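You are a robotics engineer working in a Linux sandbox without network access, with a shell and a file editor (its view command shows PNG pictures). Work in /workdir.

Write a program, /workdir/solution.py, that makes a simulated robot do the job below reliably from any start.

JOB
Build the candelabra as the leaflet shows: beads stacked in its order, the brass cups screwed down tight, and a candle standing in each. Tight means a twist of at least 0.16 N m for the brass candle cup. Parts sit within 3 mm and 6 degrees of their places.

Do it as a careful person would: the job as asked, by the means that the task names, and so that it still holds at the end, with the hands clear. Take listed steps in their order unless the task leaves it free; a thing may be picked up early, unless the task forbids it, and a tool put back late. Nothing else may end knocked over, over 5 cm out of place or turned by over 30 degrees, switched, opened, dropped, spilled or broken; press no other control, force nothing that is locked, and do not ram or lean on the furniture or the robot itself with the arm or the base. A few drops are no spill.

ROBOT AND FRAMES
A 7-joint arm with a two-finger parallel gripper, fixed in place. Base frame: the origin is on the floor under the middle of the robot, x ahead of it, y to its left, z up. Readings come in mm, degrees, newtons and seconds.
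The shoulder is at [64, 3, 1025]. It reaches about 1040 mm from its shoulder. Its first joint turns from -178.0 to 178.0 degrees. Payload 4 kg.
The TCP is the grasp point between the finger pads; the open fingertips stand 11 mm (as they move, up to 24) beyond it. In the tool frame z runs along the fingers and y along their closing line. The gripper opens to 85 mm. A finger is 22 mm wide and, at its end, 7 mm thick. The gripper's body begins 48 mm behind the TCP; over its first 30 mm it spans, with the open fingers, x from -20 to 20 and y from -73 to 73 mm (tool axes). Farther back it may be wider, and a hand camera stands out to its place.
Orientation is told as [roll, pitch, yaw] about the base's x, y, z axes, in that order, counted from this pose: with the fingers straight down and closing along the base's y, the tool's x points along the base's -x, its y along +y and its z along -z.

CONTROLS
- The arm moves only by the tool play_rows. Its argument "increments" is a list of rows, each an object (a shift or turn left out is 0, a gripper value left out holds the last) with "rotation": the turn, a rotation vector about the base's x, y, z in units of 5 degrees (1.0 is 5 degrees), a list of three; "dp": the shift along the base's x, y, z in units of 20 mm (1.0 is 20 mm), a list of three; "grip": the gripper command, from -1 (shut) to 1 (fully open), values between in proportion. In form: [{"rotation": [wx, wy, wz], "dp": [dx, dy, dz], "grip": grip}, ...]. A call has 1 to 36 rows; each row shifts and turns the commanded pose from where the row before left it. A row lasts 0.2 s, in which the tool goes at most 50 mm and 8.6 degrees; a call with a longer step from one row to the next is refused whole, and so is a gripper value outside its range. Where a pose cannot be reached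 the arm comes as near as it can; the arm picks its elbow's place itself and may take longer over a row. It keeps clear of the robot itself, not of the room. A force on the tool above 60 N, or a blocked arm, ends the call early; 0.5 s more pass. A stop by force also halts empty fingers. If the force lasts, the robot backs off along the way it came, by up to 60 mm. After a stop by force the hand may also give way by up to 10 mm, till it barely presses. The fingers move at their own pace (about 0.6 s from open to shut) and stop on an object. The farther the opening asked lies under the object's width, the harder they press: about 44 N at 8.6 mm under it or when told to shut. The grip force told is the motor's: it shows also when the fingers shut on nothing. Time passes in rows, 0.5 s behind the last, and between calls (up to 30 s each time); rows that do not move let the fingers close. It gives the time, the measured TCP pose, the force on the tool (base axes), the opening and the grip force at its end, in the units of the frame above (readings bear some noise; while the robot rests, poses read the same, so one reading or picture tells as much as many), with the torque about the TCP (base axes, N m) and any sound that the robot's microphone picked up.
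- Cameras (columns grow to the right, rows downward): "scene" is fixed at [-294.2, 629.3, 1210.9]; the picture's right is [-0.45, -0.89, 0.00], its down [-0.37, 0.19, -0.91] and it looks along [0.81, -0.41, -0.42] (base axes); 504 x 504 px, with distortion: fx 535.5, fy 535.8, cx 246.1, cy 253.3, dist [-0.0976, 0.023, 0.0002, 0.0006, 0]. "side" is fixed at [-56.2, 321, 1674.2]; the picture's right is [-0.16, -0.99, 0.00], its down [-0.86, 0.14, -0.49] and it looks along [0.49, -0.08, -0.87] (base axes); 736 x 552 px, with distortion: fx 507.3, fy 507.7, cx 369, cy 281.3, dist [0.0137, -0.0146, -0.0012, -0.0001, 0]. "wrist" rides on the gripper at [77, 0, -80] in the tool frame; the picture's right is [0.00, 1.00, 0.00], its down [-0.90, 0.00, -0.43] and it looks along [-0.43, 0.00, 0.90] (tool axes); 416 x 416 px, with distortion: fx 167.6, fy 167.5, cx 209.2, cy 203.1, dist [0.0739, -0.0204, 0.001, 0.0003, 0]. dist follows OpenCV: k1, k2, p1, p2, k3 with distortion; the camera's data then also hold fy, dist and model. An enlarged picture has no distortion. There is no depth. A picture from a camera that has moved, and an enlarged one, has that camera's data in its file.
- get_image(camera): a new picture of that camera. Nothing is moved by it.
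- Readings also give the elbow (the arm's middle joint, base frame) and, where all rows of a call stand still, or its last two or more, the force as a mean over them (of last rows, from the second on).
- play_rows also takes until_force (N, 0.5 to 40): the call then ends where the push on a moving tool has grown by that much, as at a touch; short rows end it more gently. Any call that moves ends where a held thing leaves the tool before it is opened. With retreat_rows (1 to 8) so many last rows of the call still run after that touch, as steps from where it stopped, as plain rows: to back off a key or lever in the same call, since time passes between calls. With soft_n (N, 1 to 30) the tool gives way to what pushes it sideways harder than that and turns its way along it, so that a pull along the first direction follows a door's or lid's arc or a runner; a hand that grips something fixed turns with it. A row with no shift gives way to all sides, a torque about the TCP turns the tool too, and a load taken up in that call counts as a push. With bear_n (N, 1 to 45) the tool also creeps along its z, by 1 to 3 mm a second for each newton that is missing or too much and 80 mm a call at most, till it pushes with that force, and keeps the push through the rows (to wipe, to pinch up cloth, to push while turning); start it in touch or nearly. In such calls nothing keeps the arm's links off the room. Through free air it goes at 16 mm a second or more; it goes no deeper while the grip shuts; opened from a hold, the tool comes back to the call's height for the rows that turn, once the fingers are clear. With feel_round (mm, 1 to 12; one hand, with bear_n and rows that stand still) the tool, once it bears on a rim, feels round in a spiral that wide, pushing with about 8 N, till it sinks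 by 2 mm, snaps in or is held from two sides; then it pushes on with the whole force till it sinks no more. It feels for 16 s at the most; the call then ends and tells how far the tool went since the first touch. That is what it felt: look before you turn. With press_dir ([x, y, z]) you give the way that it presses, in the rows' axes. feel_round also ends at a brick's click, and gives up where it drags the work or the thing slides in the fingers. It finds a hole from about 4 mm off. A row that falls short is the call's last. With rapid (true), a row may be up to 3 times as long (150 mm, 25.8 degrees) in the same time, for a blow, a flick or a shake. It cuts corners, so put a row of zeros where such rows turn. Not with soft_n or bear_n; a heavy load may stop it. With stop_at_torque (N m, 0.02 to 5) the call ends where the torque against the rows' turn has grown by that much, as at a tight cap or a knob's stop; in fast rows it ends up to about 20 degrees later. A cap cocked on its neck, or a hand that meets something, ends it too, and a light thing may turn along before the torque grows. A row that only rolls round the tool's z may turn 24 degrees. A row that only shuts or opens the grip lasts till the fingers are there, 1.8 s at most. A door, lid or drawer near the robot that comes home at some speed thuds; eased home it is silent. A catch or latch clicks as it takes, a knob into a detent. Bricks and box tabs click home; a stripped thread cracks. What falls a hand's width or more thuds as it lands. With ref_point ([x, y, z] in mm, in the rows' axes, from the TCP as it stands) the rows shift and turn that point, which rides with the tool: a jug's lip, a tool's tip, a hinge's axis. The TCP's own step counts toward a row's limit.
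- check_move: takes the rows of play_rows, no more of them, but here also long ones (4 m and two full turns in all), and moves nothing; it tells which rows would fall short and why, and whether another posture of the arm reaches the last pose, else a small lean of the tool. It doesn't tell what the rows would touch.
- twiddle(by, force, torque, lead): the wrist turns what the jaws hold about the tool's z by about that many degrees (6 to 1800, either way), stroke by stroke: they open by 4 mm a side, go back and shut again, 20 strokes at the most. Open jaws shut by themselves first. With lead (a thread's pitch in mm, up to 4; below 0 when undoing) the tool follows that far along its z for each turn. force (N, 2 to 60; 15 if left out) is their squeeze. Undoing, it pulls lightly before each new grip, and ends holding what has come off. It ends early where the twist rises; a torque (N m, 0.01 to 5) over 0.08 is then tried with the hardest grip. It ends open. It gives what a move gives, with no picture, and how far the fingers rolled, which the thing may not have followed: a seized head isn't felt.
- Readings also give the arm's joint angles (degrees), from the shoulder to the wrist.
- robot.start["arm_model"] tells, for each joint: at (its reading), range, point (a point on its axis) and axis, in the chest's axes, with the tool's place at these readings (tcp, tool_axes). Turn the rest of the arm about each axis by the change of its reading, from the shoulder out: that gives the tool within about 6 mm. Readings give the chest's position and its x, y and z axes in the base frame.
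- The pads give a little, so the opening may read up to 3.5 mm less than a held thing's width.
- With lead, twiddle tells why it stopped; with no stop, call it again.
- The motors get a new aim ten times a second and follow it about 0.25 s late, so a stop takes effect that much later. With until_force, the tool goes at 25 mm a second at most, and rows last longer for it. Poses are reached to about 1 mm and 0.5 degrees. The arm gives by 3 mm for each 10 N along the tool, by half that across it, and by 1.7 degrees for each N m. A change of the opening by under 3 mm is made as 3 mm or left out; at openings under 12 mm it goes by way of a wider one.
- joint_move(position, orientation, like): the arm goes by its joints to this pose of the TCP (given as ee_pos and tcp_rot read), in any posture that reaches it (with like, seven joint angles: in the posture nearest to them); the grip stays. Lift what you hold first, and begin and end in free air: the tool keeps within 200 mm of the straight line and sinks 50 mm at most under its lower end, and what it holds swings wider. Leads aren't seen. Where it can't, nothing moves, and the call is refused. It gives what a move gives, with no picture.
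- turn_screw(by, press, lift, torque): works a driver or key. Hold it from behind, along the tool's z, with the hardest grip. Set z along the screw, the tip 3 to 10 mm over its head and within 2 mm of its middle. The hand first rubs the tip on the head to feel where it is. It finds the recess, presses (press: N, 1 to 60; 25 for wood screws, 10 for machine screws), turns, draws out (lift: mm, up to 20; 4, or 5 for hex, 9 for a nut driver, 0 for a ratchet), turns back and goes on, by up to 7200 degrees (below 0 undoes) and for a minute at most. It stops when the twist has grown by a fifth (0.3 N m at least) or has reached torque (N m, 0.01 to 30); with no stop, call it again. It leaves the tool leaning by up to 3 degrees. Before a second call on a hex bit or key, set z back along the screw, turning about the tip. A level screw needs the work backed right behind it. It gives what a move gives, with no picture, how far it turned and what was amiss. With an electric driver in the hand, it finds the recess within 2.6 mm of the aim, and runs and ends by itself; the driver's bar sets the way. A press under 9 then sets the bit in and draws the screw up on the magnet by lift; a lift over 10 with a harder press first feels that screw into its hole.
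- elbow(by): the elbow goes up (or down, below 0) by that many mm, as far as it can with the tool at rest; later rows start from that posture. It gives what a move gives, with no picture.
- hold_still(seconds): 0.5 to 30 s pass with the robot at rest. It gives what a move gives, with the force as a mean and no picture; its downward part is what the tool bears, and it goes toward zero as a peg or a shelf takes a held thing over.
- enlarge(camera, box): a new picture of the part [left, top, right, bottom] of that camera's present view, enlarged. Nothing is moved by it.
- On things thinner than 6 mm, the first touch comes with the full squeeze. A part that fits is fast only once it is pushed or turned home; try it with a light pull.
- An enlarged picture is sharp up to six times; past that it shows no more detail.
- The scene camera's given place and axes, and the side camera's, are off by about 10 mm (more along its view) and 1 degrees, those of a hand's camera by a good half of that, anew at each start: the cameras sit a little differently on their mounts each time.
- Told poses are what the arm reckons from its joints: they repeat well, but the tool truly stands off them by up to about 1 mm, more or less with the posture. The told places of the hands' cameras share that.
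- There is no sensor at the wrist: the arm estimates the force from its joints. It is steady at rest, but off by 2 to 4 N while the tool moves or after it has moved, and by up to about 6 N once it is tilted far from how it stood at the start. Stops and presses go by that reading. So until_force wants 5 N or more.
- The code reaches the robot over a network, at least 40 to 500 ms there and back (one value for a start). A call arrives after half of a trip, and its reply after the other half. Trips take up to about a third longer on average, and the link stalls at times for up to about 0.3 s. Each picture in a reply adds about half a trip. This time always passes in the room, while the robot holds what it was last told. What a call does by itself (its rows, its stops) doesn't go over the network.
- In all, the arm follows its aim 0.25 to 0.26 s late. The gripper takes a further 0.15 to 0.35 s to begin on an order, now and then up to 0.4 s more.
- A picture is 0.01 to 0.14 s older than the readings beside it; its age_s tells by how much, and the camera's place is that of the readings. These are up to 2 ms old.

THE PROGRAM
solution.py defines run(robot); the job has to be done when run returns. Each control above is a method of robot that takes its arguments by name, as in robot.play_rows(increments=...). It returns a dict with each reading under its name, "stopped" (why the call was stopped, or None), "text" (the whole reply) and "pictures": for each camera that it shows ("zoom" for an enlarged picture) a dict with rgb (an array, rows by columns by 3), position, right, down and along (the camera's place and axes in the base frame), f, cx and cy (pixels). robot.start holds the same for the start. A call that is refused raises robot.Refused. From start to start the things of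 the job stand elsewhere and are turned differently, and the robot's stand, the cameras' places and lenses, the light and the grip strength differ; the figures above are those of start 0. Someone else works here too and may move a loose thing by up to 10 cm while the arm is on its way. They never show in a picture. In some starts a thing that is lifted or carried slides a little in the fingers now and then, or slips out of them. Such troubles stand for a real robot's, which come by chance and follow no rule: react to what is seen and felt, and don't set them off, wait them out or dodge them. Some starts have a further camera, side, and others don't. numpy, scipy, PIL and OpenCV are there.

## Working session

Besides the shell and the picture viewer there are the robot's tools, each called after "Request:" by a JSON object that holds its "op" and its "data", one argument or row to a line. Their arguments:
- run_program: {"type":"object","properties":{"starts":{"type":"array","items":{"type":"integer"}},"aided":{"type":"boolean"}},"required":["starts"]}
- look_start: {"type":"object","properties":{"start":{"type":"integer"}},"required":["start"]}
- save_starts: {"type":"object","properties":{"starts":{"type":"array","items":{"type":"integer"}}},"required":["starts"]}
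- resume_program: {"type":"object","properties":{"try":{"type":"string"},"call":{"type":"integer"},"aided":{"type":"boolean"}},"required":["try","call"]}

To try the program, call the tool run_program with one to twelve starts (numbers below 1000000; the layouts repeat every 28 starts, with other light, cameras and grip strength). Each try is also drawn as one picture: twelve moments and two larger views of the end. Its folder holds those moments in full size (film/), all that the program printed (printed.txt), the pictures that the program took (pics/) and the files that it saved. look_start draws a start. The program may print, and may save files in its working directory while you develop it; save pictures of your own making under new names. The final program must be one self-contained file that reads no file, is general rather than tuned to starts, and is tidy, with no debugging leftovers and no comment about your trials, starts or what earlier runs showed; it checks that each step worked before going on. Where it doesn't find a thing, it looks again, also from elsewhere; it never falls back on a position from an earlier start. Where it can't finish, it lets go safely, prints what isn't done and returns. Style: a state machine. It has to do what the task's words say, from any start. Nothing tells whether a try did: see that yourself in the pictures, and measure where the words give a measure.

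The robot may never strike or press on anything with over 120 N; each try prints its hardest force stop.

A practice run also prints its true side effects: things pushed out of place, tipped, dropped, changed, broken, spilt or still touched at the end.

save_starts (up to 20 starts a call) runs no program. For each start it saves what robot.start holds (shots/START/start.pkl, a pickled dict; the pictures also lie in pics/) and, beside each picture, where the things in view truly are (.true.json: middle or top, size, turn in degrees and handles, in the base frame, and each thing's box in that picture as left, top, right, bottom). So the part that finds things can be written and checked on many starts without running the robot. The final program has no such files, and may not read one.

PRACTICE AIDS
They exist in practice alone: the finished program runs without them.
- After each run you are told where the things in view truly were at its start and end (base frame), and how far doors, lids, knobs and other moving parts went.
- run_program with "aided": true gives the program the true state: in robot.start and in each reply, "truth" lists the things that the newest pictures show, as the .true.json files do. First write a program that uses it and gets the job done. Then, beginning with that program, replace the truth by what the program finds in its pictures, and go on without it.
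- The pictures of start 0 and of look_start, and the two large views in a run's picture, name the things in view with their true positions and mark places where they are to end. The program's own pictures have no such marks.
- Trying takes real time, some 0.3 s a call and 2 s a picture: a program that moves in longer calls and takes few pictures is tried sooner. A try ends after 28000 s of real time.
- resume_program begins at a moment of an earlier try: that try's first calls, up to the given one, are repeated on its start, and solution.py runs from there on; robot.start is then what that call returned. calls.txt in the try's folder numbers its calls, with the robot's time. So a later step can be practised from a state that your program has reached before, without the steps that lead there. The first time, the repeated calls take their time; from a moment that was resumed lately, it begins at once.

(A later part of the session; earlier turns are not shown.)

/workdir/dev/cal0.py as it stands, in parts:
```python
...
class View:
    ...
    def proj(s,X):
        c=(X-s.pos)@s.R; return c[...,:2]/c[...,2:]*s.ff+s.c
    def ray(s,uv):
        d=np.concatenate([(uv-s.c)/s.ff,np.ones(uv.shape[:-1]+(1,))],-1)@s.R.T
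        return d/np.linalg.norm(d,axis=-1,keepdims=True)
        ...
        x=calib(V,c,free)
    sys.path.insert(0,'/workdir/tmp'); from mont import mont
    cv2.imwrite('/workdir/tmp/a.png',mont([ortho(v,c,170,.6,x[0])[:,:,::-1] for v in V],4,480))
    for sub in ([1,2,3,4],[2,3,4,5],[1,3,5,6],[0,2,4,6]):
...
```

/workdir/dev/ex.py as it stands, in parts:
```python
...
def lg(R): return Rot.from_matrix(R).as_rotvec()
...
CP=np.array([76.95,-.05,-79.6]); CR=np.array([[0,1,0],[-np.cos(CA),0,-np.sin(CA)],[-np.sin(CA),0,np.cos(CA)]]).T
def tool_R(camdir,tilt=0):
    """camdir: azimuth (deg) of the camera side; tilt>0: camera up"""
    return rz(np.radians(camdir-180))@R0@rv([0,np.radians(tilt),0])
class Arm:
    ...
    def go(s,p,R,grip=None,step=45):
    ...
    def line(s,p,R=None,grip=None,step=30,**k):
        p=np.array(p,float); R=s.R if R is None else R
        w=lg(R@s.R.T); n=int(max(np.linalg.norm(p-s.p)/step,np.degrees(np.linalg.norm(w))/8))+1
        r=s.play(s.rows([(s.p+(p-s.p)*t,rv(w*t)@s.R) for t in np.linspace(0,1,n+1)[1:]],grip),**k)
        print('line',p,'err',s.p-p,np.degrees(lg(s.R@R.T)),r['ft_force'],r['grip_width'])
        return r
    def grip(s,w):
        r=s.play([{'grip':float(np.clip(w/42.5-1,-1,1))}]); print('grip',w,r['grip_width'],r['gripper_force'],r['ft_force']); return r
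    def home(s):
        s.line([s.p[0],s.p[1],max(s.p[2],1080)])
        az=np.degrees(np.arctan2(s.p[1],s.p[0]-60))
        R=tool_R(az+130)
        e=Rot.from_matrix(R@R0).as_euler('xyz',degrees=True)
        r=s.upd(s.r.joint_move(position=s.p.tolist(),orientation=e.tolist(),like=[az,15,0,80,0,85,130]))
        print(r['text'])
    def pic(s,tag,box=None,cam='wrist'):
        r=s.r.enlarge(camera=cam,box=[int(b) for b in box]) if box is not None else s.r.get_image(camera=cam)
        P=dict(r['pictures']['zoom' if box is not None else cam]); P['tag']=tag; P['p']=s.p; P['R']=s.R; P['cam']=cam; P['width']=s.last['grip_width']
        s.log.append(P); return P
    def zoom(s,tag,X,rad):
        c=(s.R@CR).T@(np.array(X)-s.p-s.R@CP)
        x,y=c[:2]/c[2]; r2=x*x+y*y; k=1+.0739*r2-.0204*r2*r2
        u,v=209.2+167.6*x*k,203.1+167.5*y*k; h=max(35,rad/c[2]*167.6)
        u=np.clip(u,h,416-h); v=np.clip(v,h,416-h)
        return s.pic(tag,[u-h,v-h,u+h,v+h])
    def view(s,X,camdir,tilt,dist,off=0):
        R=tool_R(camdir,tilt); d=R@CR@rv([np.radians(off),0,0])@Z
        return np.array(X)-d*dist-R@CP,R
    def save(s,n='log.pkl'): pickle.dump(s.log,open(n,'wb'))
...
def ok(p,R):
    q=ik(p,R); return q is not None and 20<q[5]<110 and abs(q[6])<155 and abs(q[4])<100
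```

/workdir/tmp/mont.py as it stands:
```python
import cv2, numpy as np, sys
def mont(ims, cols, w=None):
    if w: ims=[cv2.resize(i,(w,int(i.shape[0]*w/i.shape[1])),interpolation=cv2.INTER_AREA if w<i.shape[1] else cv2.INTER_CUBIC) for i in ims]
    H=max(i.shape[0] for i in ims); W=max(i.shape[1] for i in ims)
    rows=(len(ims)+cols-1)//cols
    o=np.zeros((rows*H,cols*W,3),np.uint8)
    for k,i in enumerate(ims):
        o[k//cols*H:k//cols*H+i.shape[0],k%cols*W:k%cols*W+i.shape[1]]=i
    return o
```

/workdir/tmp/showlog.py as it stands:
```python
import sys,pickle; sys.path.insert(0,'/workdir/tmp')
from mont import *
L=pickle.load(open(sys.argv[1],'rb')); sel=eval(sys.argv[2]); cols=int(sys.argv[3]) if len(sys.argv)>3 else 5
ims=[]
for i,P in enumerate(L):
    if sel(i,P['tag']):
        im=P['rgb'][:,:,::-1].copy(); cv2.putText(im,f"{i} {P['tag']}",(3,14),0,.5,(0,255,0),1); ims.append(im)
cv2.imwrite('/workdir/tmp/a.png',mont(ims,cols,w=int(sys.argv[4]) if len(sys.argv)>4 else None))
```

```bash
cd /workdir; python3 - <<'E'
import sys; sys.path.insert(0,'dev')
from cal0 import *
st=pickle.load(open('shots/7/start.pkl','rb')); v=View(st['pictures']['side'])
for uv in ([453,322],[398,395],[346,423]):
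    d=v.ray(np.array(uv,float)); print(v.pos+d*(765-v.pos[2])/d[2])
E
cat > solution.py <<'E'
import sys; sys.path.insert(0,'/workdir/dev')
from ex import *
def run(robot):
    A=Arm(robot); T=robot.start['truth']
    A.home()
    def at(name): return np.array([t for t in T if t['name'].startswith(name)][0]['centre'])
    def look(tag,X,rad,elev,az,dist,zmin=900):
        d=np.array([np.cos(np.radians(elev))*np.cos(np.radians(az)),np.cos(np.radians(elev))*np.sin(np.radians(az)),-np.sin(np.radians(elev))])
        best=None
        for cd in range(-180,180,10):
            for tilt in range(-10,60,5):
                R=tool_R(cd,tilt); p=X-d*dist-R@CP; c=(R@CR).T@d
                u,v=c[:2]/c[2]
                if c[2]<0 or abs(u)>.6 or v<-.8 or v>.15 or not ok(p,R): continue
                if min(p[2]-20,(p+R@[-60,0,-80])[2],(p+R@CP)[2]-15)<zmin: continue
                cost=np.hypot(u,v)+np.linalg.norm(lg(R@A.R.T))*.2
                if best is None or cost<best[0]: best=(cost,p,R)
        if best is None: print('none',tag); return
        A.go(best[1],best[2]); A.zoom(tag,X,rad)
    for az in (-50,50):
        look('rodT',np.array([651,-33,890.]),30,25,az,190)
        look('rodS',np.array([651,72,845.]),30,35,az,190)
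        look('rodM',np.array([651,-138,860.]),30,35,az,190)
    for az in (-20,60):
        look('candle',np.array([491,-87,820.]),70,40,az,240)
    look('candle',np.array([491,-142,820.]),100,85,0,240)
    for el,az in ((88,0),(50,0),(35,-20)):
        look('cup',np.array([500,205,765.]),35,el,az,190,830)
    for n in ('red disc','blue ball','yellow cube'):
        look(n,at(n),35,35,0,200,830)
    A.line(A.p+[0,0,100])
    look('cone',at('red cone'),35,80,0,260,900)
    look('cone',at('red cone'),35,30,-10,200,810)
    look('hex',at('purple'),35,35,-40,200,810)
    A.line(A.p+[0,0,150])
    cam=robot.start['pictures']['scene']; X=np.array([400,50,1000.]); d=X-cam['position']; az=np.degrees(np.arctan2(d[1],d[0]))
    for w in (85,50):
        A.grip(w)
        for cd in (az+90,az):
            A.go(X,tool_R(cd,0))
            c=A.p+[0,0,70]-cam['position']; u=cam['cx']+cam['f']*(c@cam['right'])/(c@cam['along']); v=cam['cy']+cam['f']*(c@cam['down'])/(c@cam['along'])
            A.pic('grip',[u-80,v-85,u+80,v+75],'scene')
    A.save()
E
```

```text
[438.54 -58.61 765.  ]
[460.08 128.02 765.  ]
[513.26 216.55 765.  ]
```

```bash
cd /workdir; sed -i 's/np.array(\[500,205,765.\])/np.array([460,128,765.])/' solution.py
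```

```text
(no output)
```

Request:
{"op": "run_program", "data": {
  "starts": [7],
  "aided": true
}}

```text
start 7: the program ran to its end; ended at 50 s after 20 calls; force stops 0; side effects: none; picture: runs/006_start7/film.png
truly, at the start (base frame, mm): candelabra base middle [651.0, -33.0, 827.0], turned -90.0 degrees; teal cone bead middle [545.0, -140.0, 761.0], turned -175.0 degrees; yellow ball bead middle [730.0, -228.0, 763.0], turned 18.0 degrees; red disc bead middle [581.0, 189.0, 757.0], turned -50.0 degrees; purple hexagon bead middle [645.0, -390.0, 759.0], turned 71.0 degrees; pink ball bead middle [744.0, -29.0, 763.0], turned -91.0 degrees; green cube bead middle [432.0, -429.0, 762.0], turned -14.0 degrees; orange disc bead middle [658.0, 266.0, 757.0], turned 86.0 degrees; blue ball bead middle [653.0, 182.0, 763.0], turned -155.0 degrees; red cone bead middle [526.0, -374.0, 761.0], turned 100.0 degrees; yellow cube bead middle [567.0, 97.0, 762.0], turned 158.0 degrees; blue disc bead middle [469.0, -298.0, 757.0], turned 107.0 degrees; white hexagon bead middle [633.0, 381.0, 755.0], turned -73.0 degrees; candle middle [491.0, -87.0, 805.0], turned -90.0 degrees; candle middle [491.0, -142.0, 805.0], turned -90.0 degrees; candle middle [491.0, -197.0, 805.0], turned -90.0 degrees
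truly, at the end (base frame, mm): candelabra base middle [651.0, -33.0, 827.0], turned -90.0 degrees; teal cone bead middle [545.0, -140.0, 761.0], turned -175.0 degrees; yellow ball bead middle [730.0, -228.0, 763.0], turned 18.0 degrees; red disc bead middle [581.0, 189.0, 757.0], turned -50.0 degrees; purple hexagon bead middle [645.0, -390.0, 759.0], turned 71.0 degrees; pink ball bead middle [744.0, -29.0, 763.0], turned -91.0 degrees; green cube bead middle [432.0, -429.0, 762.0], turned -14.0 degrees; orange disc bead middle [658.0, 266.0, 757.0], turned 86.0 degrees; blue ball bead middle [653.0, 182.0, 763.0], turned -155.0 degrees; red cone bead middle [526.0, -374.0, 761.0], turned 100.0 degrees; yellow cube bead middle [567.0, 97.0, 762.0], turned 158.0 degrees; blue disc bead middle [469.0, -298.0, 757.0], turned 107.0 degrees; white hexagon bead middle [633.0, 381.0, 755.0], turned -73.0 degrees; candle middle [491.0, -87.0, 805.0], turned -90.0 degrees; candle middle [491.0, -142.0, 805.0], turned -90.0 degrees; candle middle [491.0, -197.0, 805.0], turned -90.0 degrees
line [ 360.  -286.3 1080. ] err [-0.3  0.3  0.2] [ 0.  -0.1  0. ] [-0.5, -0.7, 0.1] 85.1
t: 15.6
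ee_pos: [359.3, -286.0, 1080.3]
tcp_rot: [0.3, 0.0, -93.9]
ft_force: [-0.5, -0.5, 0.6]
moment: [0.2, -0.15, 0.06]
grip_width: 85.1
gripper_force: 0.0
joint angles: [-44.3, 14.0, -0.4, 83.9, -0.1, 81.9, 130.1]
elbow: [128.9, -75.0, 1433.0]
chest position: [0.0, -0.1, 1024.8]
chest axes: [[1.0, 0.0, 0.0], [0.0, 1.0, 0.0], [0.0, 0.0, 1.0]]
none rodT
none rodS
none rodM
none rodT
none rodS
none rodM
none candle
none candle
go [ 470.13 -178.1   954.42] err [-0.23 -0.2  -0.32] [-0.1   0.18  0.28] [-41.6  34.   -7.6  82.7 -16.1  78.9 130.3] [-1.4, 0.4, -0.6]
go [453.42  91.9  850.22] err [-0.02  0.2   0.38] [-0.2  -0.09  0.16] [-17.1  31.7 -15.9 113.7 -26.1  40.1 114.3] [-1.5, 0.9, 0.9]
none cup
none cup
none red disc
none blue ball
none yellow cube
line [453.4  92.1 950.6] err [ 0.7  0.2 -0.7] [ 0.2  0.  -0.1] [-0.7, -0.2, 0.5] 85.1
go [ 490.23 -426.9   920.25] err [0.97 1.4  0.75] [0.16 0.22 0.05] [-49.7  59.1  -4.1  34.9  -4.5  98.9 147.1] [-0.8, -0.5, -1.1]
none cone
none hex
line [ 491.2 -425.5 1071. ] err [ -1.9  -1.1 -58.7] [-0.34 -0.35 -0.08] [-0.6, 0.0, 0.6] 85.1
grip 85 85.1 0.0 [-0.6, 0.1, 0.5]
go [ 400.   50. 1000.] err [-0.8  0.2 -0.2] [ 0.    0.   -0.26] [ -0.6   8.3 -10.  106.7   1.5  65.1  32.5] [0.2, 1.2, -0.2]
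go [ 400.   50. 1000.] err [ 0.9  0.3 -0.5] [ 0.06 -0.21  0.14] [  7.5   8.   -0.7 106.9   0.1  64.9 -55.3] [-1.1, -0.1, 0.9]
grip 50 50.0 0.2 [-1.1, -0.1, 0.9]
go [ 400.   50. 1000.] err [-0.2  0.6 -0.1] [-0.08 -0.21  0.14] [ -0.2   8.2  -9.8 106.7   1.7  65.   32.7] [-1.5, 0.6, -0.1]
go [ 400.   50. 1000.] err [-0.7 -0.4 -0.1] [ 0.21 -0.08 -0.16] [  7.6   7.8  -0.4 107.1  -0.1  65.  -55.4] [-1.3, 0.4, -0.4]
```

```bash
cd /workdir; cat > tmp/g.py <<'E'
import sys; sys.path.insert(0,'/workdir/dev'); sys.path.insert(0,'/workdir/tmp')
from cal0 import *
from mont import mont
L=pickle.load(open('/workdir/runs/006_start7/log.pkl','rb')); ims=[]
for k,P in enumerate([P for P in L if P['tag']=='grip']):
    v=View(P); a,b=np.meshgrid(np.arange(-110,110,.3),np.arange(-190,40,.3))
    X=np.stack([a,0*a,b] if k%2==0 else [0*a,a,b],-1)@P['R'].T+P['p']
    uv=v.proj(X).astype(np.float32); im=cv2.remap(P['rgb'][:,:,::-1].copy(),uv[...,0],uv[...,1],cv2.INTER_CUBIC)
    im=(255*(im/255.)**.6).astype(np.uint8)
    for g in range(-100,110,20): cv2.line(im,(int((g+110)/.3),0),(int((g+110)/.3),800),(0,0,255) if g==0 else (0,200,0),1); cv2.putText(im,str(g),(int((g+110)/.3),12),0,.4,(0,0,255))
    for g in range(-180,40,20): cv2.line(im,(0,int((g+190)/.3)),(800,int((g+190)/.3)),(0,0,255) if g==0 else (0,200,0),1); cv2.putText(im,str(g),(0,int((g+190)/.3)),0,.4,(0,0,255))
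    ims.append(im)
cv2.imwrite('/workdir/tmp/a.png',mont(ims,2))
E
python3 tmp/g.py
cat > solution.py <<'E'
import sys; sys.path.insert(0,'/workdir/dev')
from ex import *
def run(robot):
    A=Arm(robot); T=robot.start['truth']
    def at(name): return np.array([t for t in T if t['name'].startswith(name)][0]['centre'])
    for cam,uvs in (('side',[(617,376),(552,365),(399,457),(318,315),(268,243),(341,235),(437,413),(484,322),(228,196),(441,498),(408,270)]),):
        for u,v in uvs: A.pic(cam,[u-61,v-46,u+61,v+46],cam)
    A.save()
E
```

```text
(no output)
```

View /workdir/tmp/a.png

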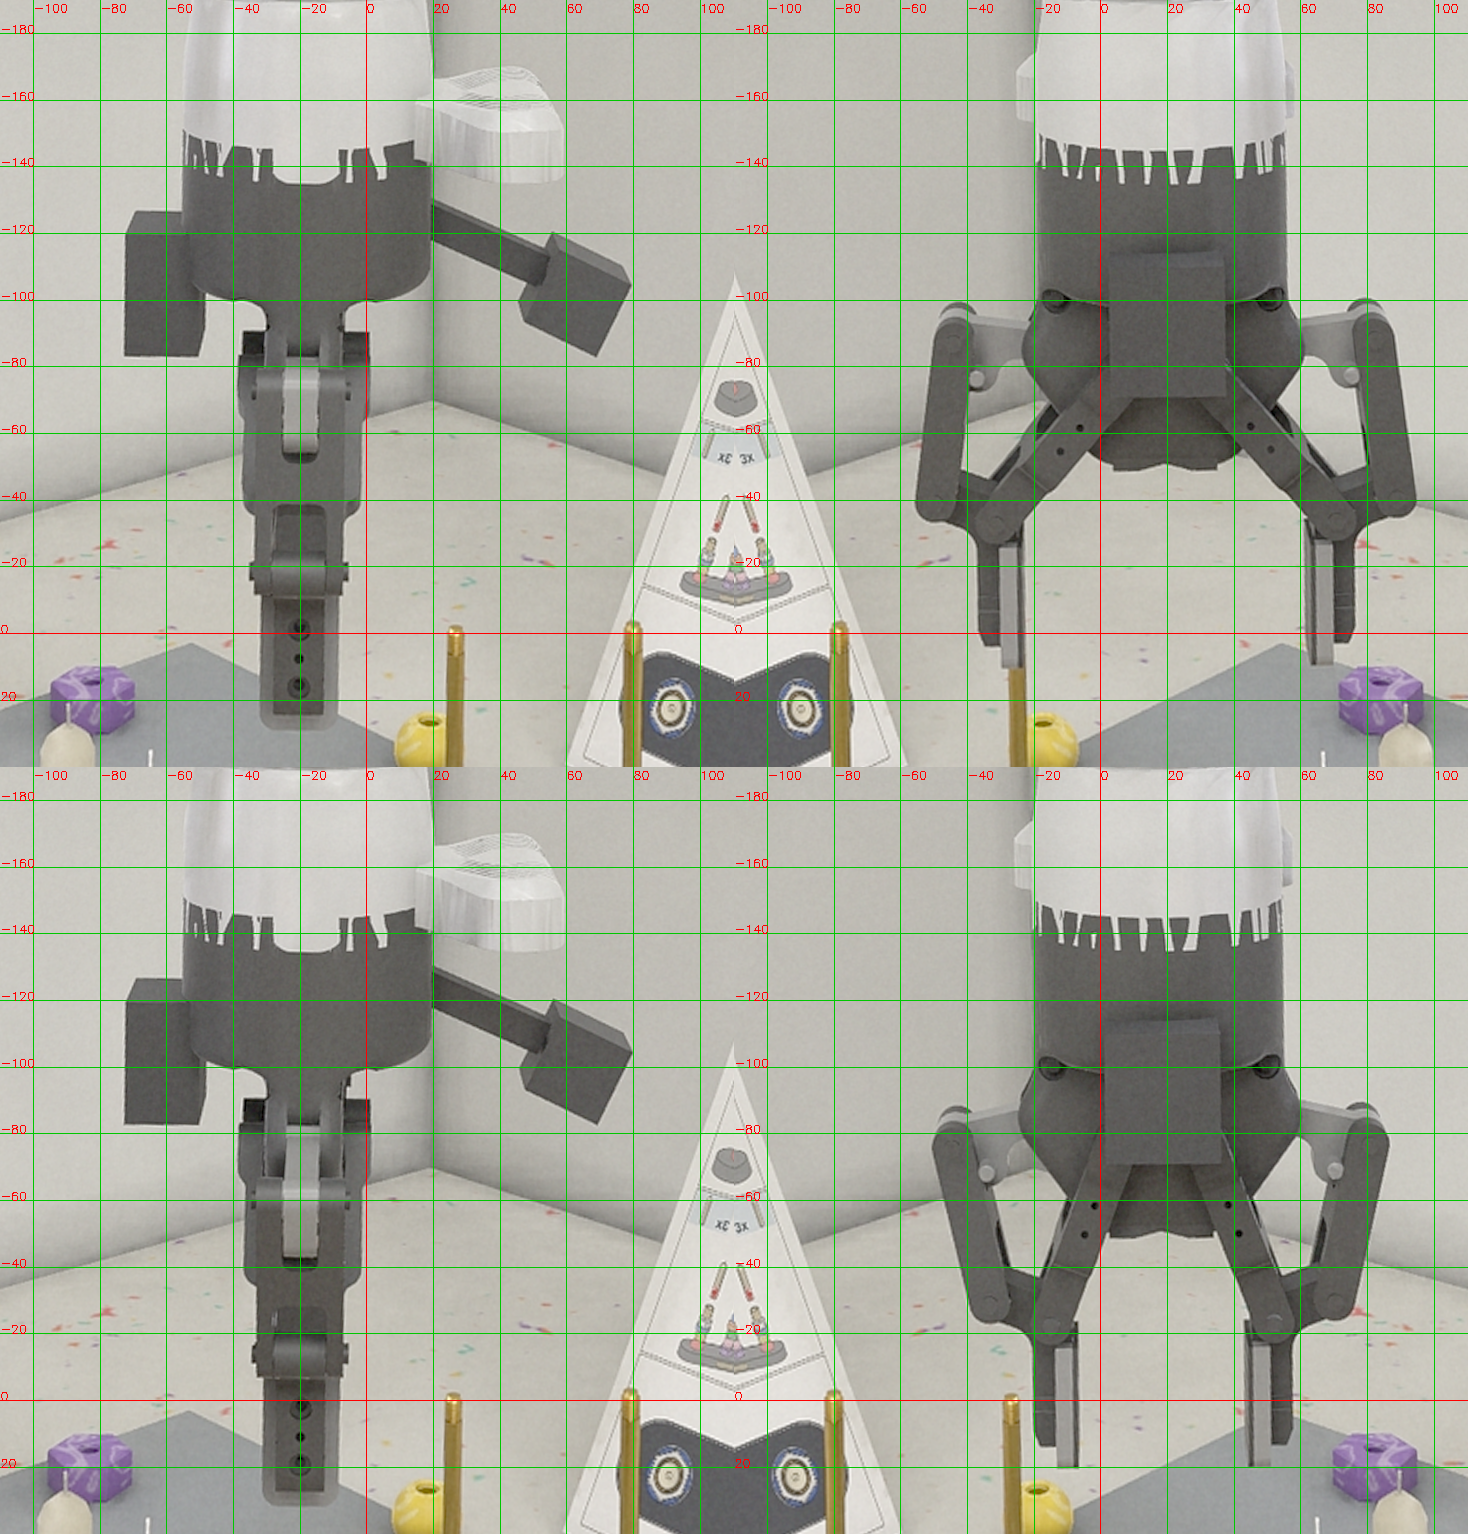

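Request:
{"op": "run_program", "data": {
  "starts": [6],
  "aided": true
}}

```text
start 6: the program ran to its end; ended at 8 s after 11 calls; force stops 0; side effects: none; picture: runs/007_start6/film.png
truly, at the start (base frame, mm): candelabra base middle [629.0, 234.0, 827.0], turned -44.0 degrees; teal cone bead middle [786.0, -97.0, 761.0], turned 41.0 degrees; yellow ball bead middle [817.0, -38.0, 763.0], turned -134.0 degrees; red disc bead middle [340.0, 199.0, 757.0], turned 146.0 degrees; purple hexagon bead middle [897.0, 77.0, 759.0], turned -163.0 degrees; pink ball bead middle [401.0, 379.0, 763.0], turned 76.0 degrees; green cube bead middle [741.0, -30.0, 762.0], turned -145.0 degrees; orange disc bead middle [252.0, 432.0, 754.0], turned -77.0 degrees; blue ball bead middle [554.0, 193.0, 763.0], turned 128.0 degrees; red cone bead middle [612.0, -116.0, 757.0], turned -155.0 degrees; yellow cube bead middle [453.0, 96.0, 762.0], turned 125.0 degrees; blue disc bead middle [539.0, -17.0, 757.0], turned 178.0 degrees; white hexagon bead middle [394.0, 499.0, 759.0], turned -53.0 degrees; candle middle [556.0, 81.0, 805.0], turned -44.0 degrees; candle middle [596.0, 42.0, 805.0], turned -44.0 degrees; candle middle [635.0, 4.0, 805.0], turned -44.0 degrees
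truly, at the end (base frame, mm): candelabra base middle [629.0, 234.0, 827.0], turned -44.0 degrees; teal cone bead middle [786.0, -97.0, 761.0], turned 41.0 degrees; yellow ball bead middle [817.0, -38.0, 763.0], turned -134.0 degrees; red disc bead middle [340.0, 199.0, 757.0], turned 146.0 degrees; purple hexagon bead middle [897.0, 77.0, 759.0], turned -163.0 degrees; pink ball bead middle [401.0, 379.0, 763.0], turned 76.0 degrees; green cube bead middle [741.0, -30.0, 762.0], turned -145.0 degrees; orange disc bead middle [252.0, 432.0, 754.0], turned -77.0 degrees; blue ball bead middle [554.0, 193.0, 763.0], turned 128.0 degrees; red cone bead middle [612.0, -116.0, 757.0], turned -155.0 degrees; yellow cube bead middle [453.0, 96.0, 762.0], turned 125.0 degrees; blue disc bead middle [539.0, -17.0, 757.0], turned 178.0 degrees; white hexagon bead middle [394.0, 499.0, 759.0], turned -53.0 degrees; candle middle [556.0, 81.0, 805.0], turned -44.0 degrees; candle middle [596.0, 42.0, 805.0], turned -44.0 degrees; candle middle [635.0, 4.0, 805.0], turned -44.0 degrees
```

```bash
cd /workdir; python3 tmp/showlog.py runs/007_start6/log.pkl "lambda i,t:True" 4 552
```

```text
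(no output)
```

View /workdir/tmp/a.png

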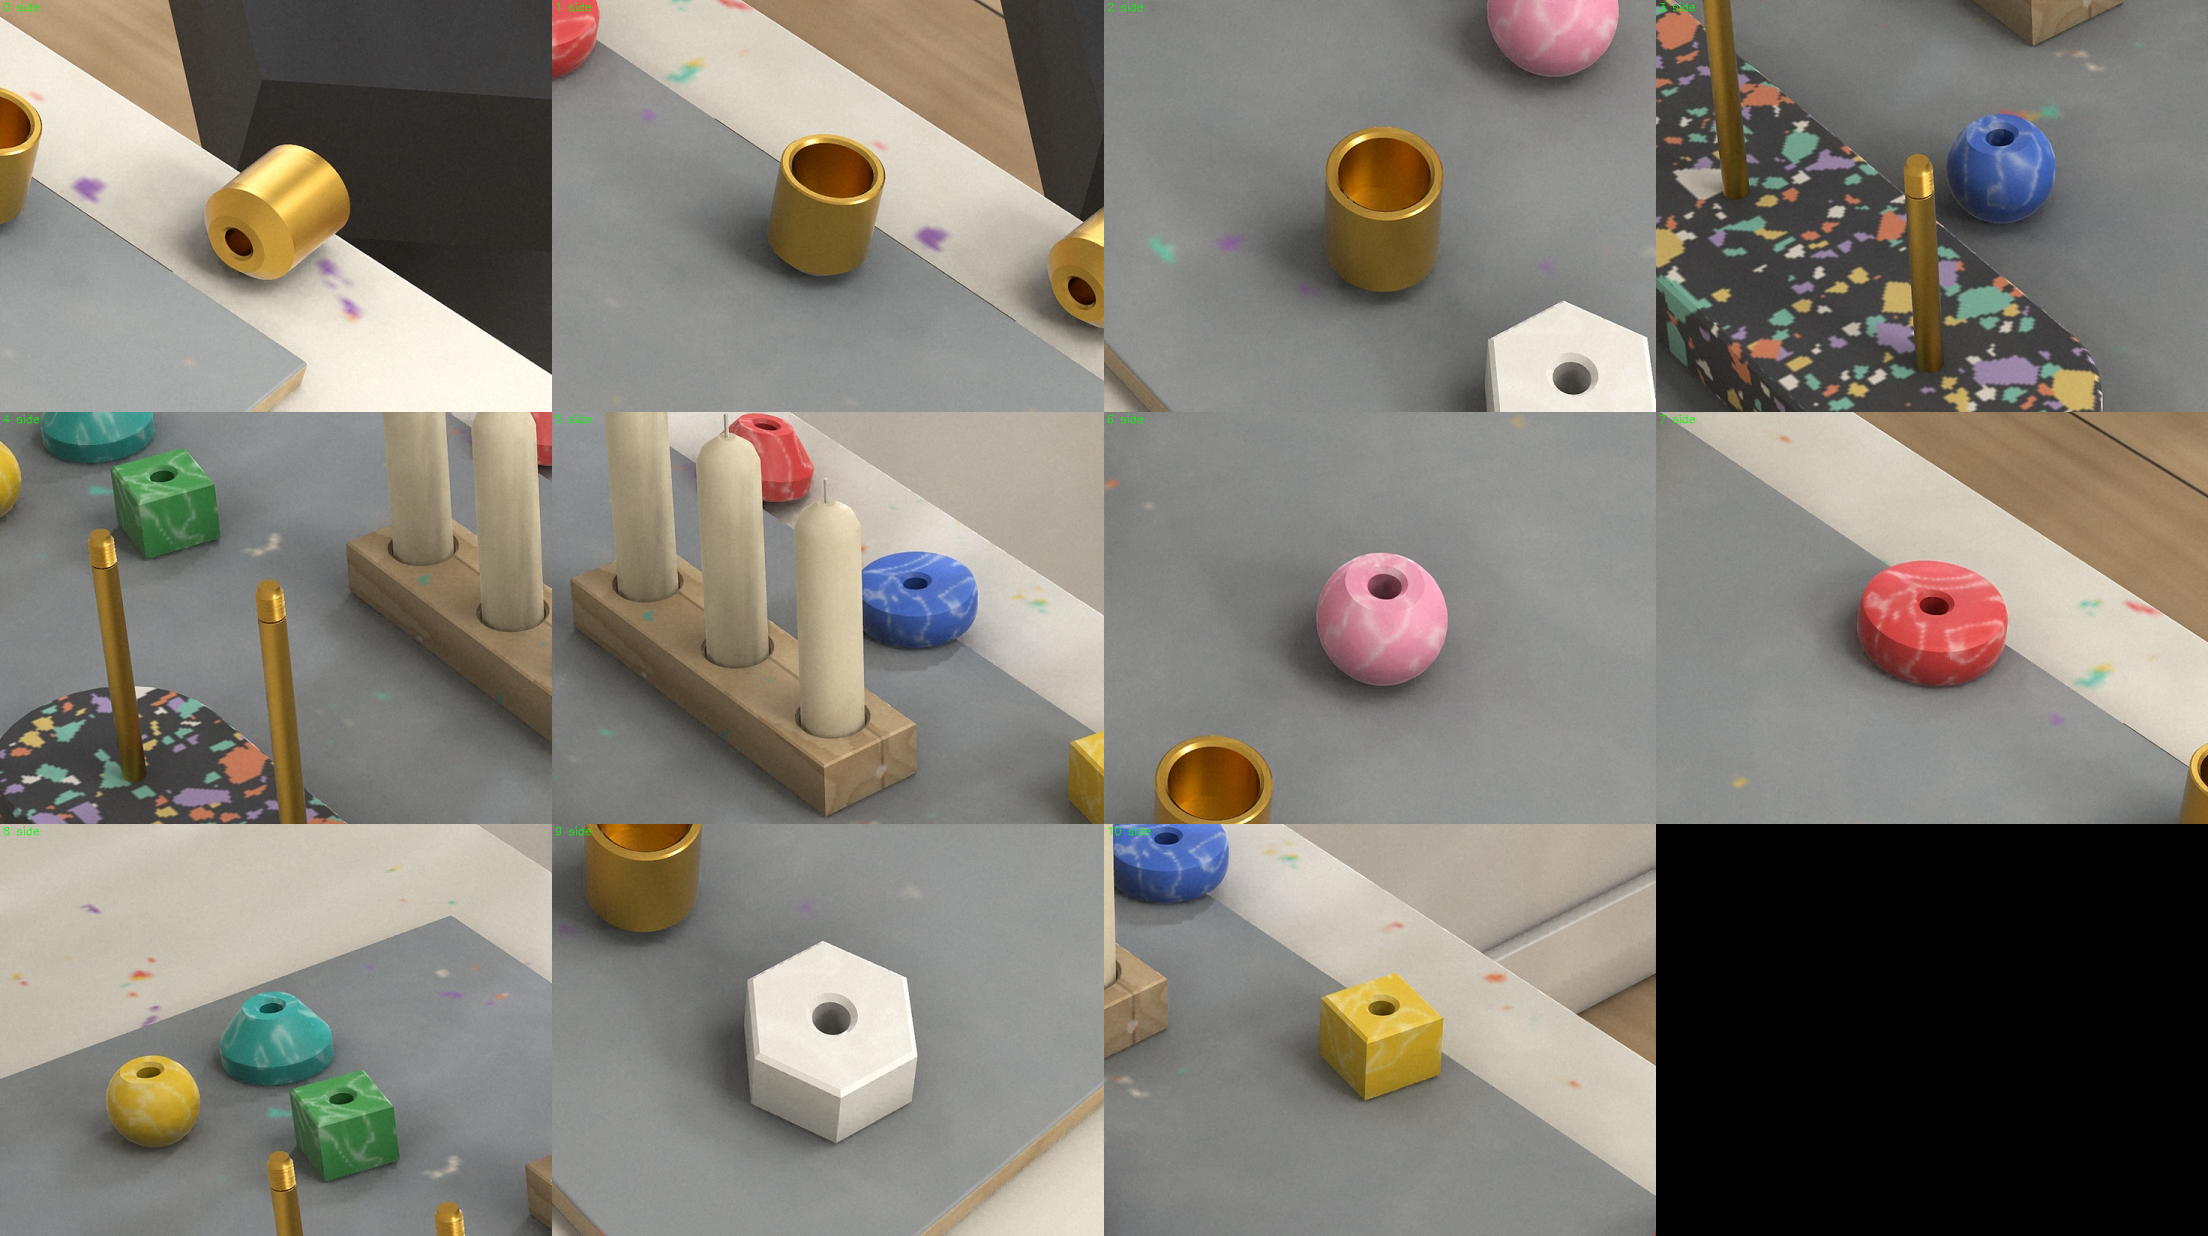

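```bash
mkdir -p /workdir/src; cd /workdir; cat > src/a_geometry.py <<'E'
"""Build the bead candelabra: thread the beads, screw on the cups, stand the candles in them.

Everything is measured with the wrist camera, which the program calibrates on the patterned
base. Lengths are in mm and angles in radians unless a name says otherwise.
"""
import itertools
from dataclasses import dataclass, field

import cv2
import numpy as np
from scipy.optimize import least_squares
from scipy.spatial import cKDTree
from scipy.spatial.transform import Rotation

# ----------------------------------------------------------------------------- geometry

X_AXIS, Y_AXIS, UP = np.eye(3)
DEG = np.pi / 180


def norm(v):
    return np.linalg.norm(v, axis=-1)


def unit(v):
    v = np.asarray(v, float)
    return v / np.maximum(norm(v), 1e-12)[..., None]


def wrap(angle, period=2 * np.pi):
    return (angle + period / 2) % period - period / 2


def heading(angle):
    return np.array([np.cos(angle), np.sin(angle), 0.0])


def azimuth(v):
    return np.arctan2(v[1], v[0])


def angle_between(a, b):
    return np.arccos(np.clip(unit(a) @ unit(b), -1, 1))


def turn(vector):
    """The rotation matrix of a rotation vector."""
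    return cv2.Rodrigues(np.asarray(vector, float))[0]


def turn_vector(R):
    return Rotation.from_matrix(R).as_rotvec()


def swing(a, b):
    """The shortest rotation that takes direction a to direction b."""
    axis = np.cross(a, b)
    if norm(axis) < 1e-9:
        axis = np.cross(a, X_AXIS if abs(a[0]) < 0.9 else Y_AXIS)
    return turn(unit(axis) * angle_between(a, b))


class Pose:
    """A rigid placement: position p and rotation R."""

    def __init__(self, p=(0, 0, 0), R=None):
        self.p = np.array(p, float)
        self.R = np.eye(3) if R is None else R

    @property
    def axis(self):
        return self.R[:, 2]

    def __matmul__(self, other):
        return Pose(self.p + self.R @ other.p, self.R @ other.R)

    def inverse(self):
        return Pose(-self.R.T @ self.p, self.R.T)

    def apply(self, points):
        return np.asarray(points, float) @ self.R.T + self.p

    def local(self, points):
        return (np.asarray(points, float) - self.p) @ self.R

    def shifted(self, shift):
        return Pose(self.p + shift, self.R)

    def nudged(self, step):
        """Shifted by step[:3] and turned about its own position by step[3:]."""
        return Pose(self.p + step[:3], turn(step[3:]) @ self.R)

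    def offset_from(self, other):
        return np.r_[self.p - other.p, turn_vector(self.R @ other.R.T)]


def ring(radius, z, count, phase=0.0):
    a = phase + np.arange(count) * 2 * np.pi / count
    return np.c_[radius * np.cos(a), radius * np.sin(a), np.full(count, float(z))]


def grid(*axes):
    return np.stack(np.meshgrid(*axes, indexing="ij"), -1).reshape(-1, len(axes))


def spaced(low, high, step):
    return np.linspace(low, high, max(2, int(np.ceil(abs(high - low) / step)) + 1))


def ramp(x, low, high):
    return np.clip((x - low) / (high - low), 0, 1)

E
cat > src/b_kit.py <<'E'

# ----------------------------------------------------------------------------- the kit

class Shape:
    """A convex part, given by its outline (radius, z) about its bore; sides > 0 makes a prism.

    holes are (radius, z, facing, dark) circles, seen from the end that they face.
    grip_band is the stretch of z where the jaws can take it.
    """

    def __init__(self, outline, grip_band, sides=0, holes=(), flips=True):
        self.outline = np.array(outline, float)
        self.grip_band, self.sides, self.holes, self.flips = grip_band, sides, holes, flips
        self.bottom, self.top = self.outline[0, 1], self.outline[-1, 1]
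        self.width = 2 * self.outline[:, 0].max()
        count, phase = (sides, np.pi / sides) if sides else (40, 0.0)
        self.radius = self.width / 2 / np.cos(phase)
        self.rings = [ring(r / np.cos(phase), z, count, phase) for r, z in self.outline]
        self.corners = np.concatenate(self.rings)
        self.size = norm(self.corners).max()

    def skin(self, step=4.0):
        """Points spread over the surface, as a round body."""
        points = []
        outline = np.r_[[[0, self.bottom]], self.outline * [2 * self.radius / self.width, 1], [[0, self.top]]]
        for a, b in zip(outline, outline[1:]):
            for t in spaced(0, 1, step / norm(b - a))[1:]:
                r, z = a + (b - a) * t
                points.append(ring(r, z, max(1, int(2 * np.pi * r / step))))
        return np.concatenate(points)


def bead_shape(outline, grip_band, sides=0, flips=True):
    depth = outline[-1][1] - 1.6
    return Shape(outline, grip_band, sides, [(4.6, depth, 1, True), (4.6, -depth, -1, True)], flips)


CONE = bead_shape([(21.2, -12), (22, -11), (22, -4.5), (10.5, 12)], (-11, -4.5), flips=False)
BALL = bead_shape([(np.sqrt(17.5 ** 2 - z * z), z) for z in np.linspace(-14, 14, 11)], (-3, 3))
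DISC = bead_shape([(21.5, -8), (23, -3), (23, 3), (21.5, 8)], (-4, 4))
CUBE = bead_shape([(14, -13), (15, -12), (15, 12), (14, 13)], (-12, 12), 4)
HEXAGON = bead_shape([(18, -10), (19, -9), (19, 9), (18, 10)], (-9, 9), 6)
CUP = Shape([(9, -17), (15, -13), (15, 16.3), (14.3, 17)], (-13, 16),
            holes=[(12, 17, 1, False), (4, -17, -1, True)], flips=False)
CANDLE = Shape([(10, -48), (11, -46), (11, 38), (8.5, 44), (4.5, 48)], (-46, 38), flips=False)

# Hue in degrees, its tolerance, and the least saturation; white has no hue.
COLOURS = {
    "red": (358, 9, 0.42), "orange": (22, 9, 0.45), "brass": (39, 13, 0.45), "yellow": (49, 9, 0.40),
    "green": (128, 22, 0.25), "teal": (178, 17, 0.28), "blue": (222, 14, 0.36),
    "purple": (270, 17, 0.25), "pink": (335, 13, 0.20), "wax": (45, 22, 0.10), "white": None,
}

E
cat > src/c_camera.py <<'E'

# ----------------------------------------------------------------------------- pictures

class View:
    """One picture with the camera's pose; mount is the correction of that pose."""

    def __init__(self, picture, mount=None, balance=(1, 1, 1)):
        self.rgb = picture["rgb"]
        axes = np.array([picture["right"], picture["down"], picture["along"]], float).T
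        self.told = Pose(picture["position"], Rotation.from_matrix(axes).as_matrix())
        self.pose = self.told @ mount if mount else self.told
        self.K = np.array([[picture["f"], 0, picture["cx"]],
                           [0, picture.get("fy", picture["f"]), picture["cy"]], [0, 0, 1.0]])
        if "dist" in picture:
            self.rgb = cv2.undistort(self.rgb, self.K, np.asarray(picture["dist"], float))
        self.focal, self.centre = np.diag(self.K)[:2], self.K[:2, 2]
        self.balance = np.float32(balance)
        self.tool, self.opening = None, None
        self._layers = {}

    def project(self, points):
        local = self.pose.local(points)
        return local[..., :2] / np.maximum(local[..., 2:], 1e-3) * self.focal + self.centre

    def scale_at(self, point):
        """Pixels per mm at this point."""
        return self.focal[0] / max(self.pose.local(point)[2], 1.0)

    def rays(self, pixels):
        flat = (np.asarray(pixels, float) - self.centre) / self.focal
        return unit(np.concatenate([flat, np.ones_like(flat[..., :1])], -1) @ self.pose.R.T)

    def on_plane(self, pixels, point, normal=UP):
        rays = self.rays(pixels)
        return self.pose.p + rays * ((point - self.pose.p) @ normal / (rays @ normal))[..., None]

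    def inside(self, pixels, margin=2):
        height, width = self.rgb.shape[:2]
        u, v = pixels[..., 0], pixels[..., 1]
        return (u > margin) & (u < width - 1 - margin) & (v > margin) & (v < height - 1 - margin)

    def hand_mask(self):
        """The pixels that the robot's own hand covers."""
        if "hand" not in self._layers:
            mask = np.zeros(self.rgb.shape[:2], np.uint8)
            for low, high in hand_boxes(self.opening)[:-3] if self.tool else ():
                corners = self.tool.apply(grid(*zip(low - 1.5, high + 1.5)))
                pixels = np.clip(self.project(corners), -8000, 8000).astype(np.int32)
                cv2.fillConvexPoly(mask, cv2.convexHull(pixels), 1)
            self._layers["hand"] = mask
        return self._layers["hand"]

    def smooth(self):
        """The white-balanced, lightly smoothed picture, from 0 to about 1."""
        if "smooth" not in self._layers:
            image = self.rgb.astype(np.float32) * (self.balance / 255)
            self._layers["smooth"] = cv2.GaussianBlur(image, (0, 0), 0.8)
        return self._layers["smooth"]

    def likeness(self, colour):
        """How well each pixel matches the named colour, from 0 to 1."""
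        if colour not in self._layers:
            hue, saturation, value = cv2.split(cv2.cvtColor(self.smooth(), cv2.COLOR_RGB2HSV))
            if COLOURS[colour] is None:
                match = ramp(saturation, 0.20, 0.12) * ramp(value, 0.35, 0.55)
            else:
                middle, spread, least = COLOURS[colour]
                match = (ramp(abs(wrap(hue - middle, 360)), 1.5 * spread, spread)
                         * ramp(saturation, 0.7 * least, least) * ramp(value, 0.08, 0.16))
            self._layers[colour] = match.astype(np.float32)
        return self._layers[colour]

    def sample(self, image, points):
        """The image's values where these world points (rows by columns by 3) are seen."""
        return sample(image, self.project(points))


def sample(image, pixels):
    return cv2.remap(image, pixels.astype(np.float32), None, cv2.INTER_LINEAR)

E
cat > src/d_fit.py <<'E'

# ----------------------------------------------------------------------------- fitting shapes to edges

OUTLINE, BORE, CREASE = range(3)


@dataclass
class Fit:
    pose: Pose
    score: float      # evidence for this pose, to compare it with others
    support: float    # the share of the visible outline that lies on an edge of the right colour


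def model_edges(shape, pose, view, step, creases):
    """Points on the edges that the view should show: 3D points, outward pixel normals, kinds."""
    corners = pose.apply(shape.corners)
    hull = corners[cv2.convexHull(view.project(corners).astype(np.float32), returnPoints=False)[:, 0]]
    hull = np.r_[hull, hull[:1]]
    pixels = view.project(hull)
    run = np.r_[0, np.cumsum(norm(np.diff(pixels, axis=0)))]
    count = int(np.clip(run[-1] / view.scale_at(pose.p) / step, 12, 200))
    at = (np.arange(count) + 0.5) * run[-1] / count
    i = np.searchsorted(run, at) - 1
    along = hull[i + 1] - hull[i]
    parts = [(hull[i] + along * ((at - run[i]) / (run[i + 1] - run[i]))[:, None], along, OUTLINE)]
    eye = pose.local(view.pose.p)
    for radius, z, facing, dark in shape.holes:
        sight = unit(eye - z * UP)
        if sight[2] * facing > 0.35:
            points = ring(radius, z, int(np.clip(2 * np.pi * radius / step * 1.5, 10, 60)))
            if dark and sight[2] * facing < 0.7:
                points = points[points[:, :2] @ sight[:2] < 0.4 * radius]
            along = np.cross(UP, points) * -np.sign(sight[2])
            parts.append((pose.apply(points), along @ pose.R.T, BORE if dark else CREASE))
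    if creases:
        parts += [(pose.apply(p), a @ pose.R.T, CREASE) for p, a in prism_creases(shape, eye, step)]
    points = np.concatenate([p[0] for p in parts])
    tangents = unit(view.project(points + 0.01 * unit(np.concatenate([p[1] for p in parts]))) - view.project(points))
    kinds = np.concatenate([np.full(len(p[0]), p[2]) for p in parts])
    return points, tangents[:, ::-1] * [1, -1], kinds


def prism_creases(shape, eye, step):
    """The edges between those faces of a prism that both look toward the eye."""
    lower, upper = (shape.rings[0] + shape.rings[1]) / 2, (shape.rings[-1] + shape.rings[-2]) / 2
    normals = ring(1, 0, shape.sides)
    seen = np.einsum("ij,ij->i", normals, unit(eye - normals * shape.width / 2)) > 0.12
    rim = upper if eye[2] > 0 else lower
    lines = [(rim[k - 1], rim[k]) for k in range(shape.sides) if seen[k] and abs(eye[2]) > shape.top + 10]
    lines += [(lower[k - 1], upper[k - 1]) for k in range(shape.sides) if seen[k] and seen[k - 1]]
    for a, b in lines:
        t = spaced(0.12, 0.88, step / norm(b - a))[:, None]
        yield a + (b - a) * t, np.tile(b - a, (len(t), 1))


def edge_responses(view, colour, pixels, normals, kinds, offsets):
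    """How much each place along each normal looks like the edge that is sought there."""
    spots = pixels[:, None] + normals[:, None] * np.r_[offsets[0] + np.arange(-4, 0) * (offsets[1] - offsets[0]),
                                                        offsets,
                                                        offsets[-1] + np.arange(1, 5) * (offsets[1] - offsets[0])
                                                        ][None, :, None]
    rgb, like = sample(view.smooth(), spots), sample(view.likeness(colour), spots)
    grey = rgb.mean(-1)
    contrast = norm(rgb[:, 5:-3] - rgb[:, 3:-5]) / (grey[:, 5:-3] + grey[:, 3:-5] + 0.3)

    def sides(x):
        return (x[:, :-8] + x[:, 1:-7] + x[:, 2:-6]) / 3, (x[:, 8:] + x[:, 7:-1] + x[:, 6:-2]) / 3

    (like_in, like_out), (grey_in, grey_out) = sides(like), sides(grey)
    pale = colour in ("white", "wax")
    outline = like_in * (1 - like_out * (0.35 if pale else 0.9))
    bore = ramp(grey_in / (grey_out + 0.02), 0.92, 0.6) * (0.3 + 0.7 * like_out)
    gate = np.choose(kinds[:, None], [outline, bore, 0.7 * np.minimum(like_in, like_out)])
    return gate * contrast / (contrast + (0.03 if pale else 0.08)), contrast


def edge_terms(shape, colour, pose, view, reach, hidden):
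    """Per edge point: its miss in mm, its weight, its derivative by the pose, and how well it sits."""
    step = 2.0 if reach < 2 else 4.0
    points, normals, kinds = model_edges(shape, pose, view, step, colour == "white" and shape.sides)
    pixels = view.project(points)
    keep = view.inside(pixels, 5)
    if hidden:
        keep &= ~hidden(view, points)
    if keep.sum() < 4:
        return None
    points, normals, kinds, pixels = points[keep], normals[keep], kinds[keep], pixels[keep]
    scale = view.scale_at(pose.p)
    pitch = max(1.0, reach * scale / 14)
    half = int(np.ceil(reach * scale / pitch)) + 1
    offsets = np.arange(-half, half + 1) * pitch
    response, contrast = edge_responses(view, colour, pixels, normals, kinds, offsets)
    peaks = (contrast[:, 1:-1] >= contrast[:, :-2]) & (contrast[:, 1:-1] >= contrast[:, 2:])
    response = response[:, 1:-1] * peaks
    best = np.argmax(response * np.exp(-0.5 * (offsets[1:-1] / (reach * scale)) ** 2), 1)
    rows = np.arange(len(best))
    a, b, c = (contrast[rows, best + k] for k in range(3))
    miss = (offsets[best + 1] + pitch * np.clip(0.5 * (c - a) / (2 * b - a - c + 1e-9), -0.5, 0.5)) / scale
    strength = response[rows, best]
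    local = view.pose.local(points)
    slope = np.c_[normals, -np.einsum("ij,ij->i", normals, local[:, :2] / local[:, 2:])] @ view.pose.R.T
    slope *= (view.focal[0] / scale / local[:, 2])[:, None]
    jacobian = np.c_[slope, np.cross(points - pose.p, slope)]
    tolerance = max(0.3 * reach, 0.6 / scale)
    weight = step * strength / (1 + (miss / tolerance) ** 2)
    sits = strength * np.exp(-0.5 * (miss / (1.5 * tolerance)) ** 2)
    return miss, weight, jacobian, sits, kinds, step


def refine(shape, colour, pose, views, reaches, prior=None, hidden=None):
    """Slide the shape onto the pictures' edges, searching as far as each reach in turn.

    prior is (pose, 6 x 6 stiffness); hidden(view, points) tells which points can't be seen.
    """
    damping = np.diag([0.3] * 3 + [0.6 * shape.size ** 2] * 3)
    score = support = 0.0
    for reach in reaches:
        terms = [t for t in (edge_terms(shape, colour, pose, v, reach, hidden) for v in views) if t]
        if not terms:
            return Fit(pose, -np.inf, 0.0)
        miss, weight, jacobian, sits, kinds = (np.concatenate(x) for x in list(zip(*terms))[:5])
        normal = jacobian.T @ (jacobian * weight[:, None]) + damping * min(1.0, reach / 3)
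        pull = jacobian.T @ (weight * miss)
        if prior:
            normal = normal + prior[1]
            pull = pull - prior[1] @ pose.offset_from(prior[0])
        pose = pose.nudged(np.linalg.solve(normal, pull))
        support = np.mean(ramp(sits[kinds == OUTLINE], 0.1, 0.4)) if (kinds == OUTLINE).any() else 0.0
        score = terms[0][5] * np.sum((sits - 0.2) * np.choose(kinds, [1.0, 1.5, 0.7])) / len(views)
    return Fit(pose, score, support)


def best_fit(shape, colour, guesses, views, prior=None, hidden=None, reach=6.0):
    """Refine all guesses roughly and the most promising ones finely."""
    rough = [refine(shape, colour, g, views, (reach, reach, 4, 3, 2, 2), prior and prior(g), hidden) for g in guesses]
    rough.sort(key=lambda fit: -fit.score)
    fine = [refine(shape, colour, fit.pose, views, (2, 1.5, 1.5, 1, 1, 0.8, 0.8), prior and prior(fit.pose), hidden)
            for fit in rough[:4]]
    return max(fine, key=lambda fit: fit.score)

E
cat > dev/tools.py <<'E'
import sys,glob,pickle,time,json,os
sys.path.insert(0,'/workdir/tmp')
from mont import mont
for _f in sorted(glob.glob('/workdir/src/*.py')): exec(compile(open(_f).read(),_f,'exec'))
np.set_printoptions(precision=2,suppress=True,linewidth=200)
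def draw(view,shape,pose,creases=False,im=None,k=1,normals=False):
    if im is None: im=cv2.resize(view.rgb[:,:,::-1].copy(),None,fx=k,fy=k,interpolation=cv2.INTER_CUBIC)
    P,N,K=model_edges(shape,pose,view,1.5,creases)
    for p,n,kk in zip((view.project(P)+.5)*k-.5,N,K):
        if abs(p).max()>1e4: continue
        cv2.circle(im,(int(p[0]*16),int(p[1]*16)),10,[(0,255,0),(255,255,0),(255,0,255)][kk],-1,cv2.LINE_AA,4)
        if normals: cv2.line(im,tuple(p.astype(int)),tuple((p+8*n).astype(int)),(255,255,255))
    return im
def put(im,s,row=0): cv2.putText(im,s,(3,14+15*row),0,.45,(0,0,0),3); cv2.putText(im,s,(3,14+15*row),0,.45,(0,255,255),1); return im
def save(ims,cols,w=None,name='a'): cv2.imwrite(f'/workdir/tmp/{name}.png',mont(ims,cols,w))
def hmount(h): return Pose(h[:3],turn(np.radians(h[3:])))
E
cat > dev/t1.py <<'E'
from tools import *
L=pickle.load(open('/workdir/runs/007_start6/log.pkl','rb')); ims=[]
for i,shape,col,uv,ax in [(0,CUP,'brass',(370,283),[-.6,-.8,0]),(2,CUP,'brass',(372,280),UP),(6,BALL,'pink',(370,275),UP),(7,DISC,'red',(368,280),UP),(8,CONE,'teal',(368,282),UP),(9,HEXAGON,'white',(370,290),UP),(10,CUBE,'yellow',(370,282),UP),(5,CANDLE,'wax',(372,305),UP)]:
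    v=View(L[i],balance=(.95,.98,1.03)); z=805 if shape is CANDLE else 762
    p=v.on_plane(uv,z*UP)
    G=[Pose(p,swing(UP,np.array(ax,float))@turn(UP*a)) for a in (0,.35,.7,1.05)] if i else [Pose(p,swing(UP,heading(a))) for a in np.arange(12)*np.pi/6]
    t=time.time(); f=best_fit(shape,col,G,[v]); print(col,f.pose.p,f.pose.axis,f.score,f.support,time.time()-t)
    im=draw(v,shape,f.pose,col=='white',k=2); ims.append(im[250:850,440:1040] if shape is not CANDLE else cv2.resize(im[100:1100,240:1240],(600,600)))
save(ims,4,500)
E
cd dev; python3 t1.py
```

```text
brass [184.99 280.71 749.41] [-0.65 -0.76 -0.08] 30.58657384467414 0.2629250552611284 0.06830430030822754
brass [446.23 430.34 742.75] [-0.01  0.16  0.99] 28.11643347230321 0.6569465645574069 0.04250049591064453
pink [406.19 364.47 750.22] [-0.   -0.01  1.  ] 88.83423047329586 0.9850559563626166 0.03838944435119629
red [347.56 191.1  749.36] [-0.01 -0.08  1.  ] 63.90248237064053 0.9287401253211454 0.03964591026306152
teal [784.53 -86.92 759.77] [ 0.02 -0.01  1.  ] 46.99680159962183 0.7526627054112739 0.03620576858520508
white [397.87 480.38 742.34] [-0.01  0.05  1.  ] 95.94577195977988 0.9946520889512814 0.04517650604248047
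yellow [459.69  80.65 747.62] [ 0.01 -0.02  1.  ] 72.83602635107589 0.9731654484531125 0.037984609603881836
wax [560.41  82.37 803.41] [-0. -0.  1.] 56.519527541936796 0.7992201568931722 0.037423133850097656
```

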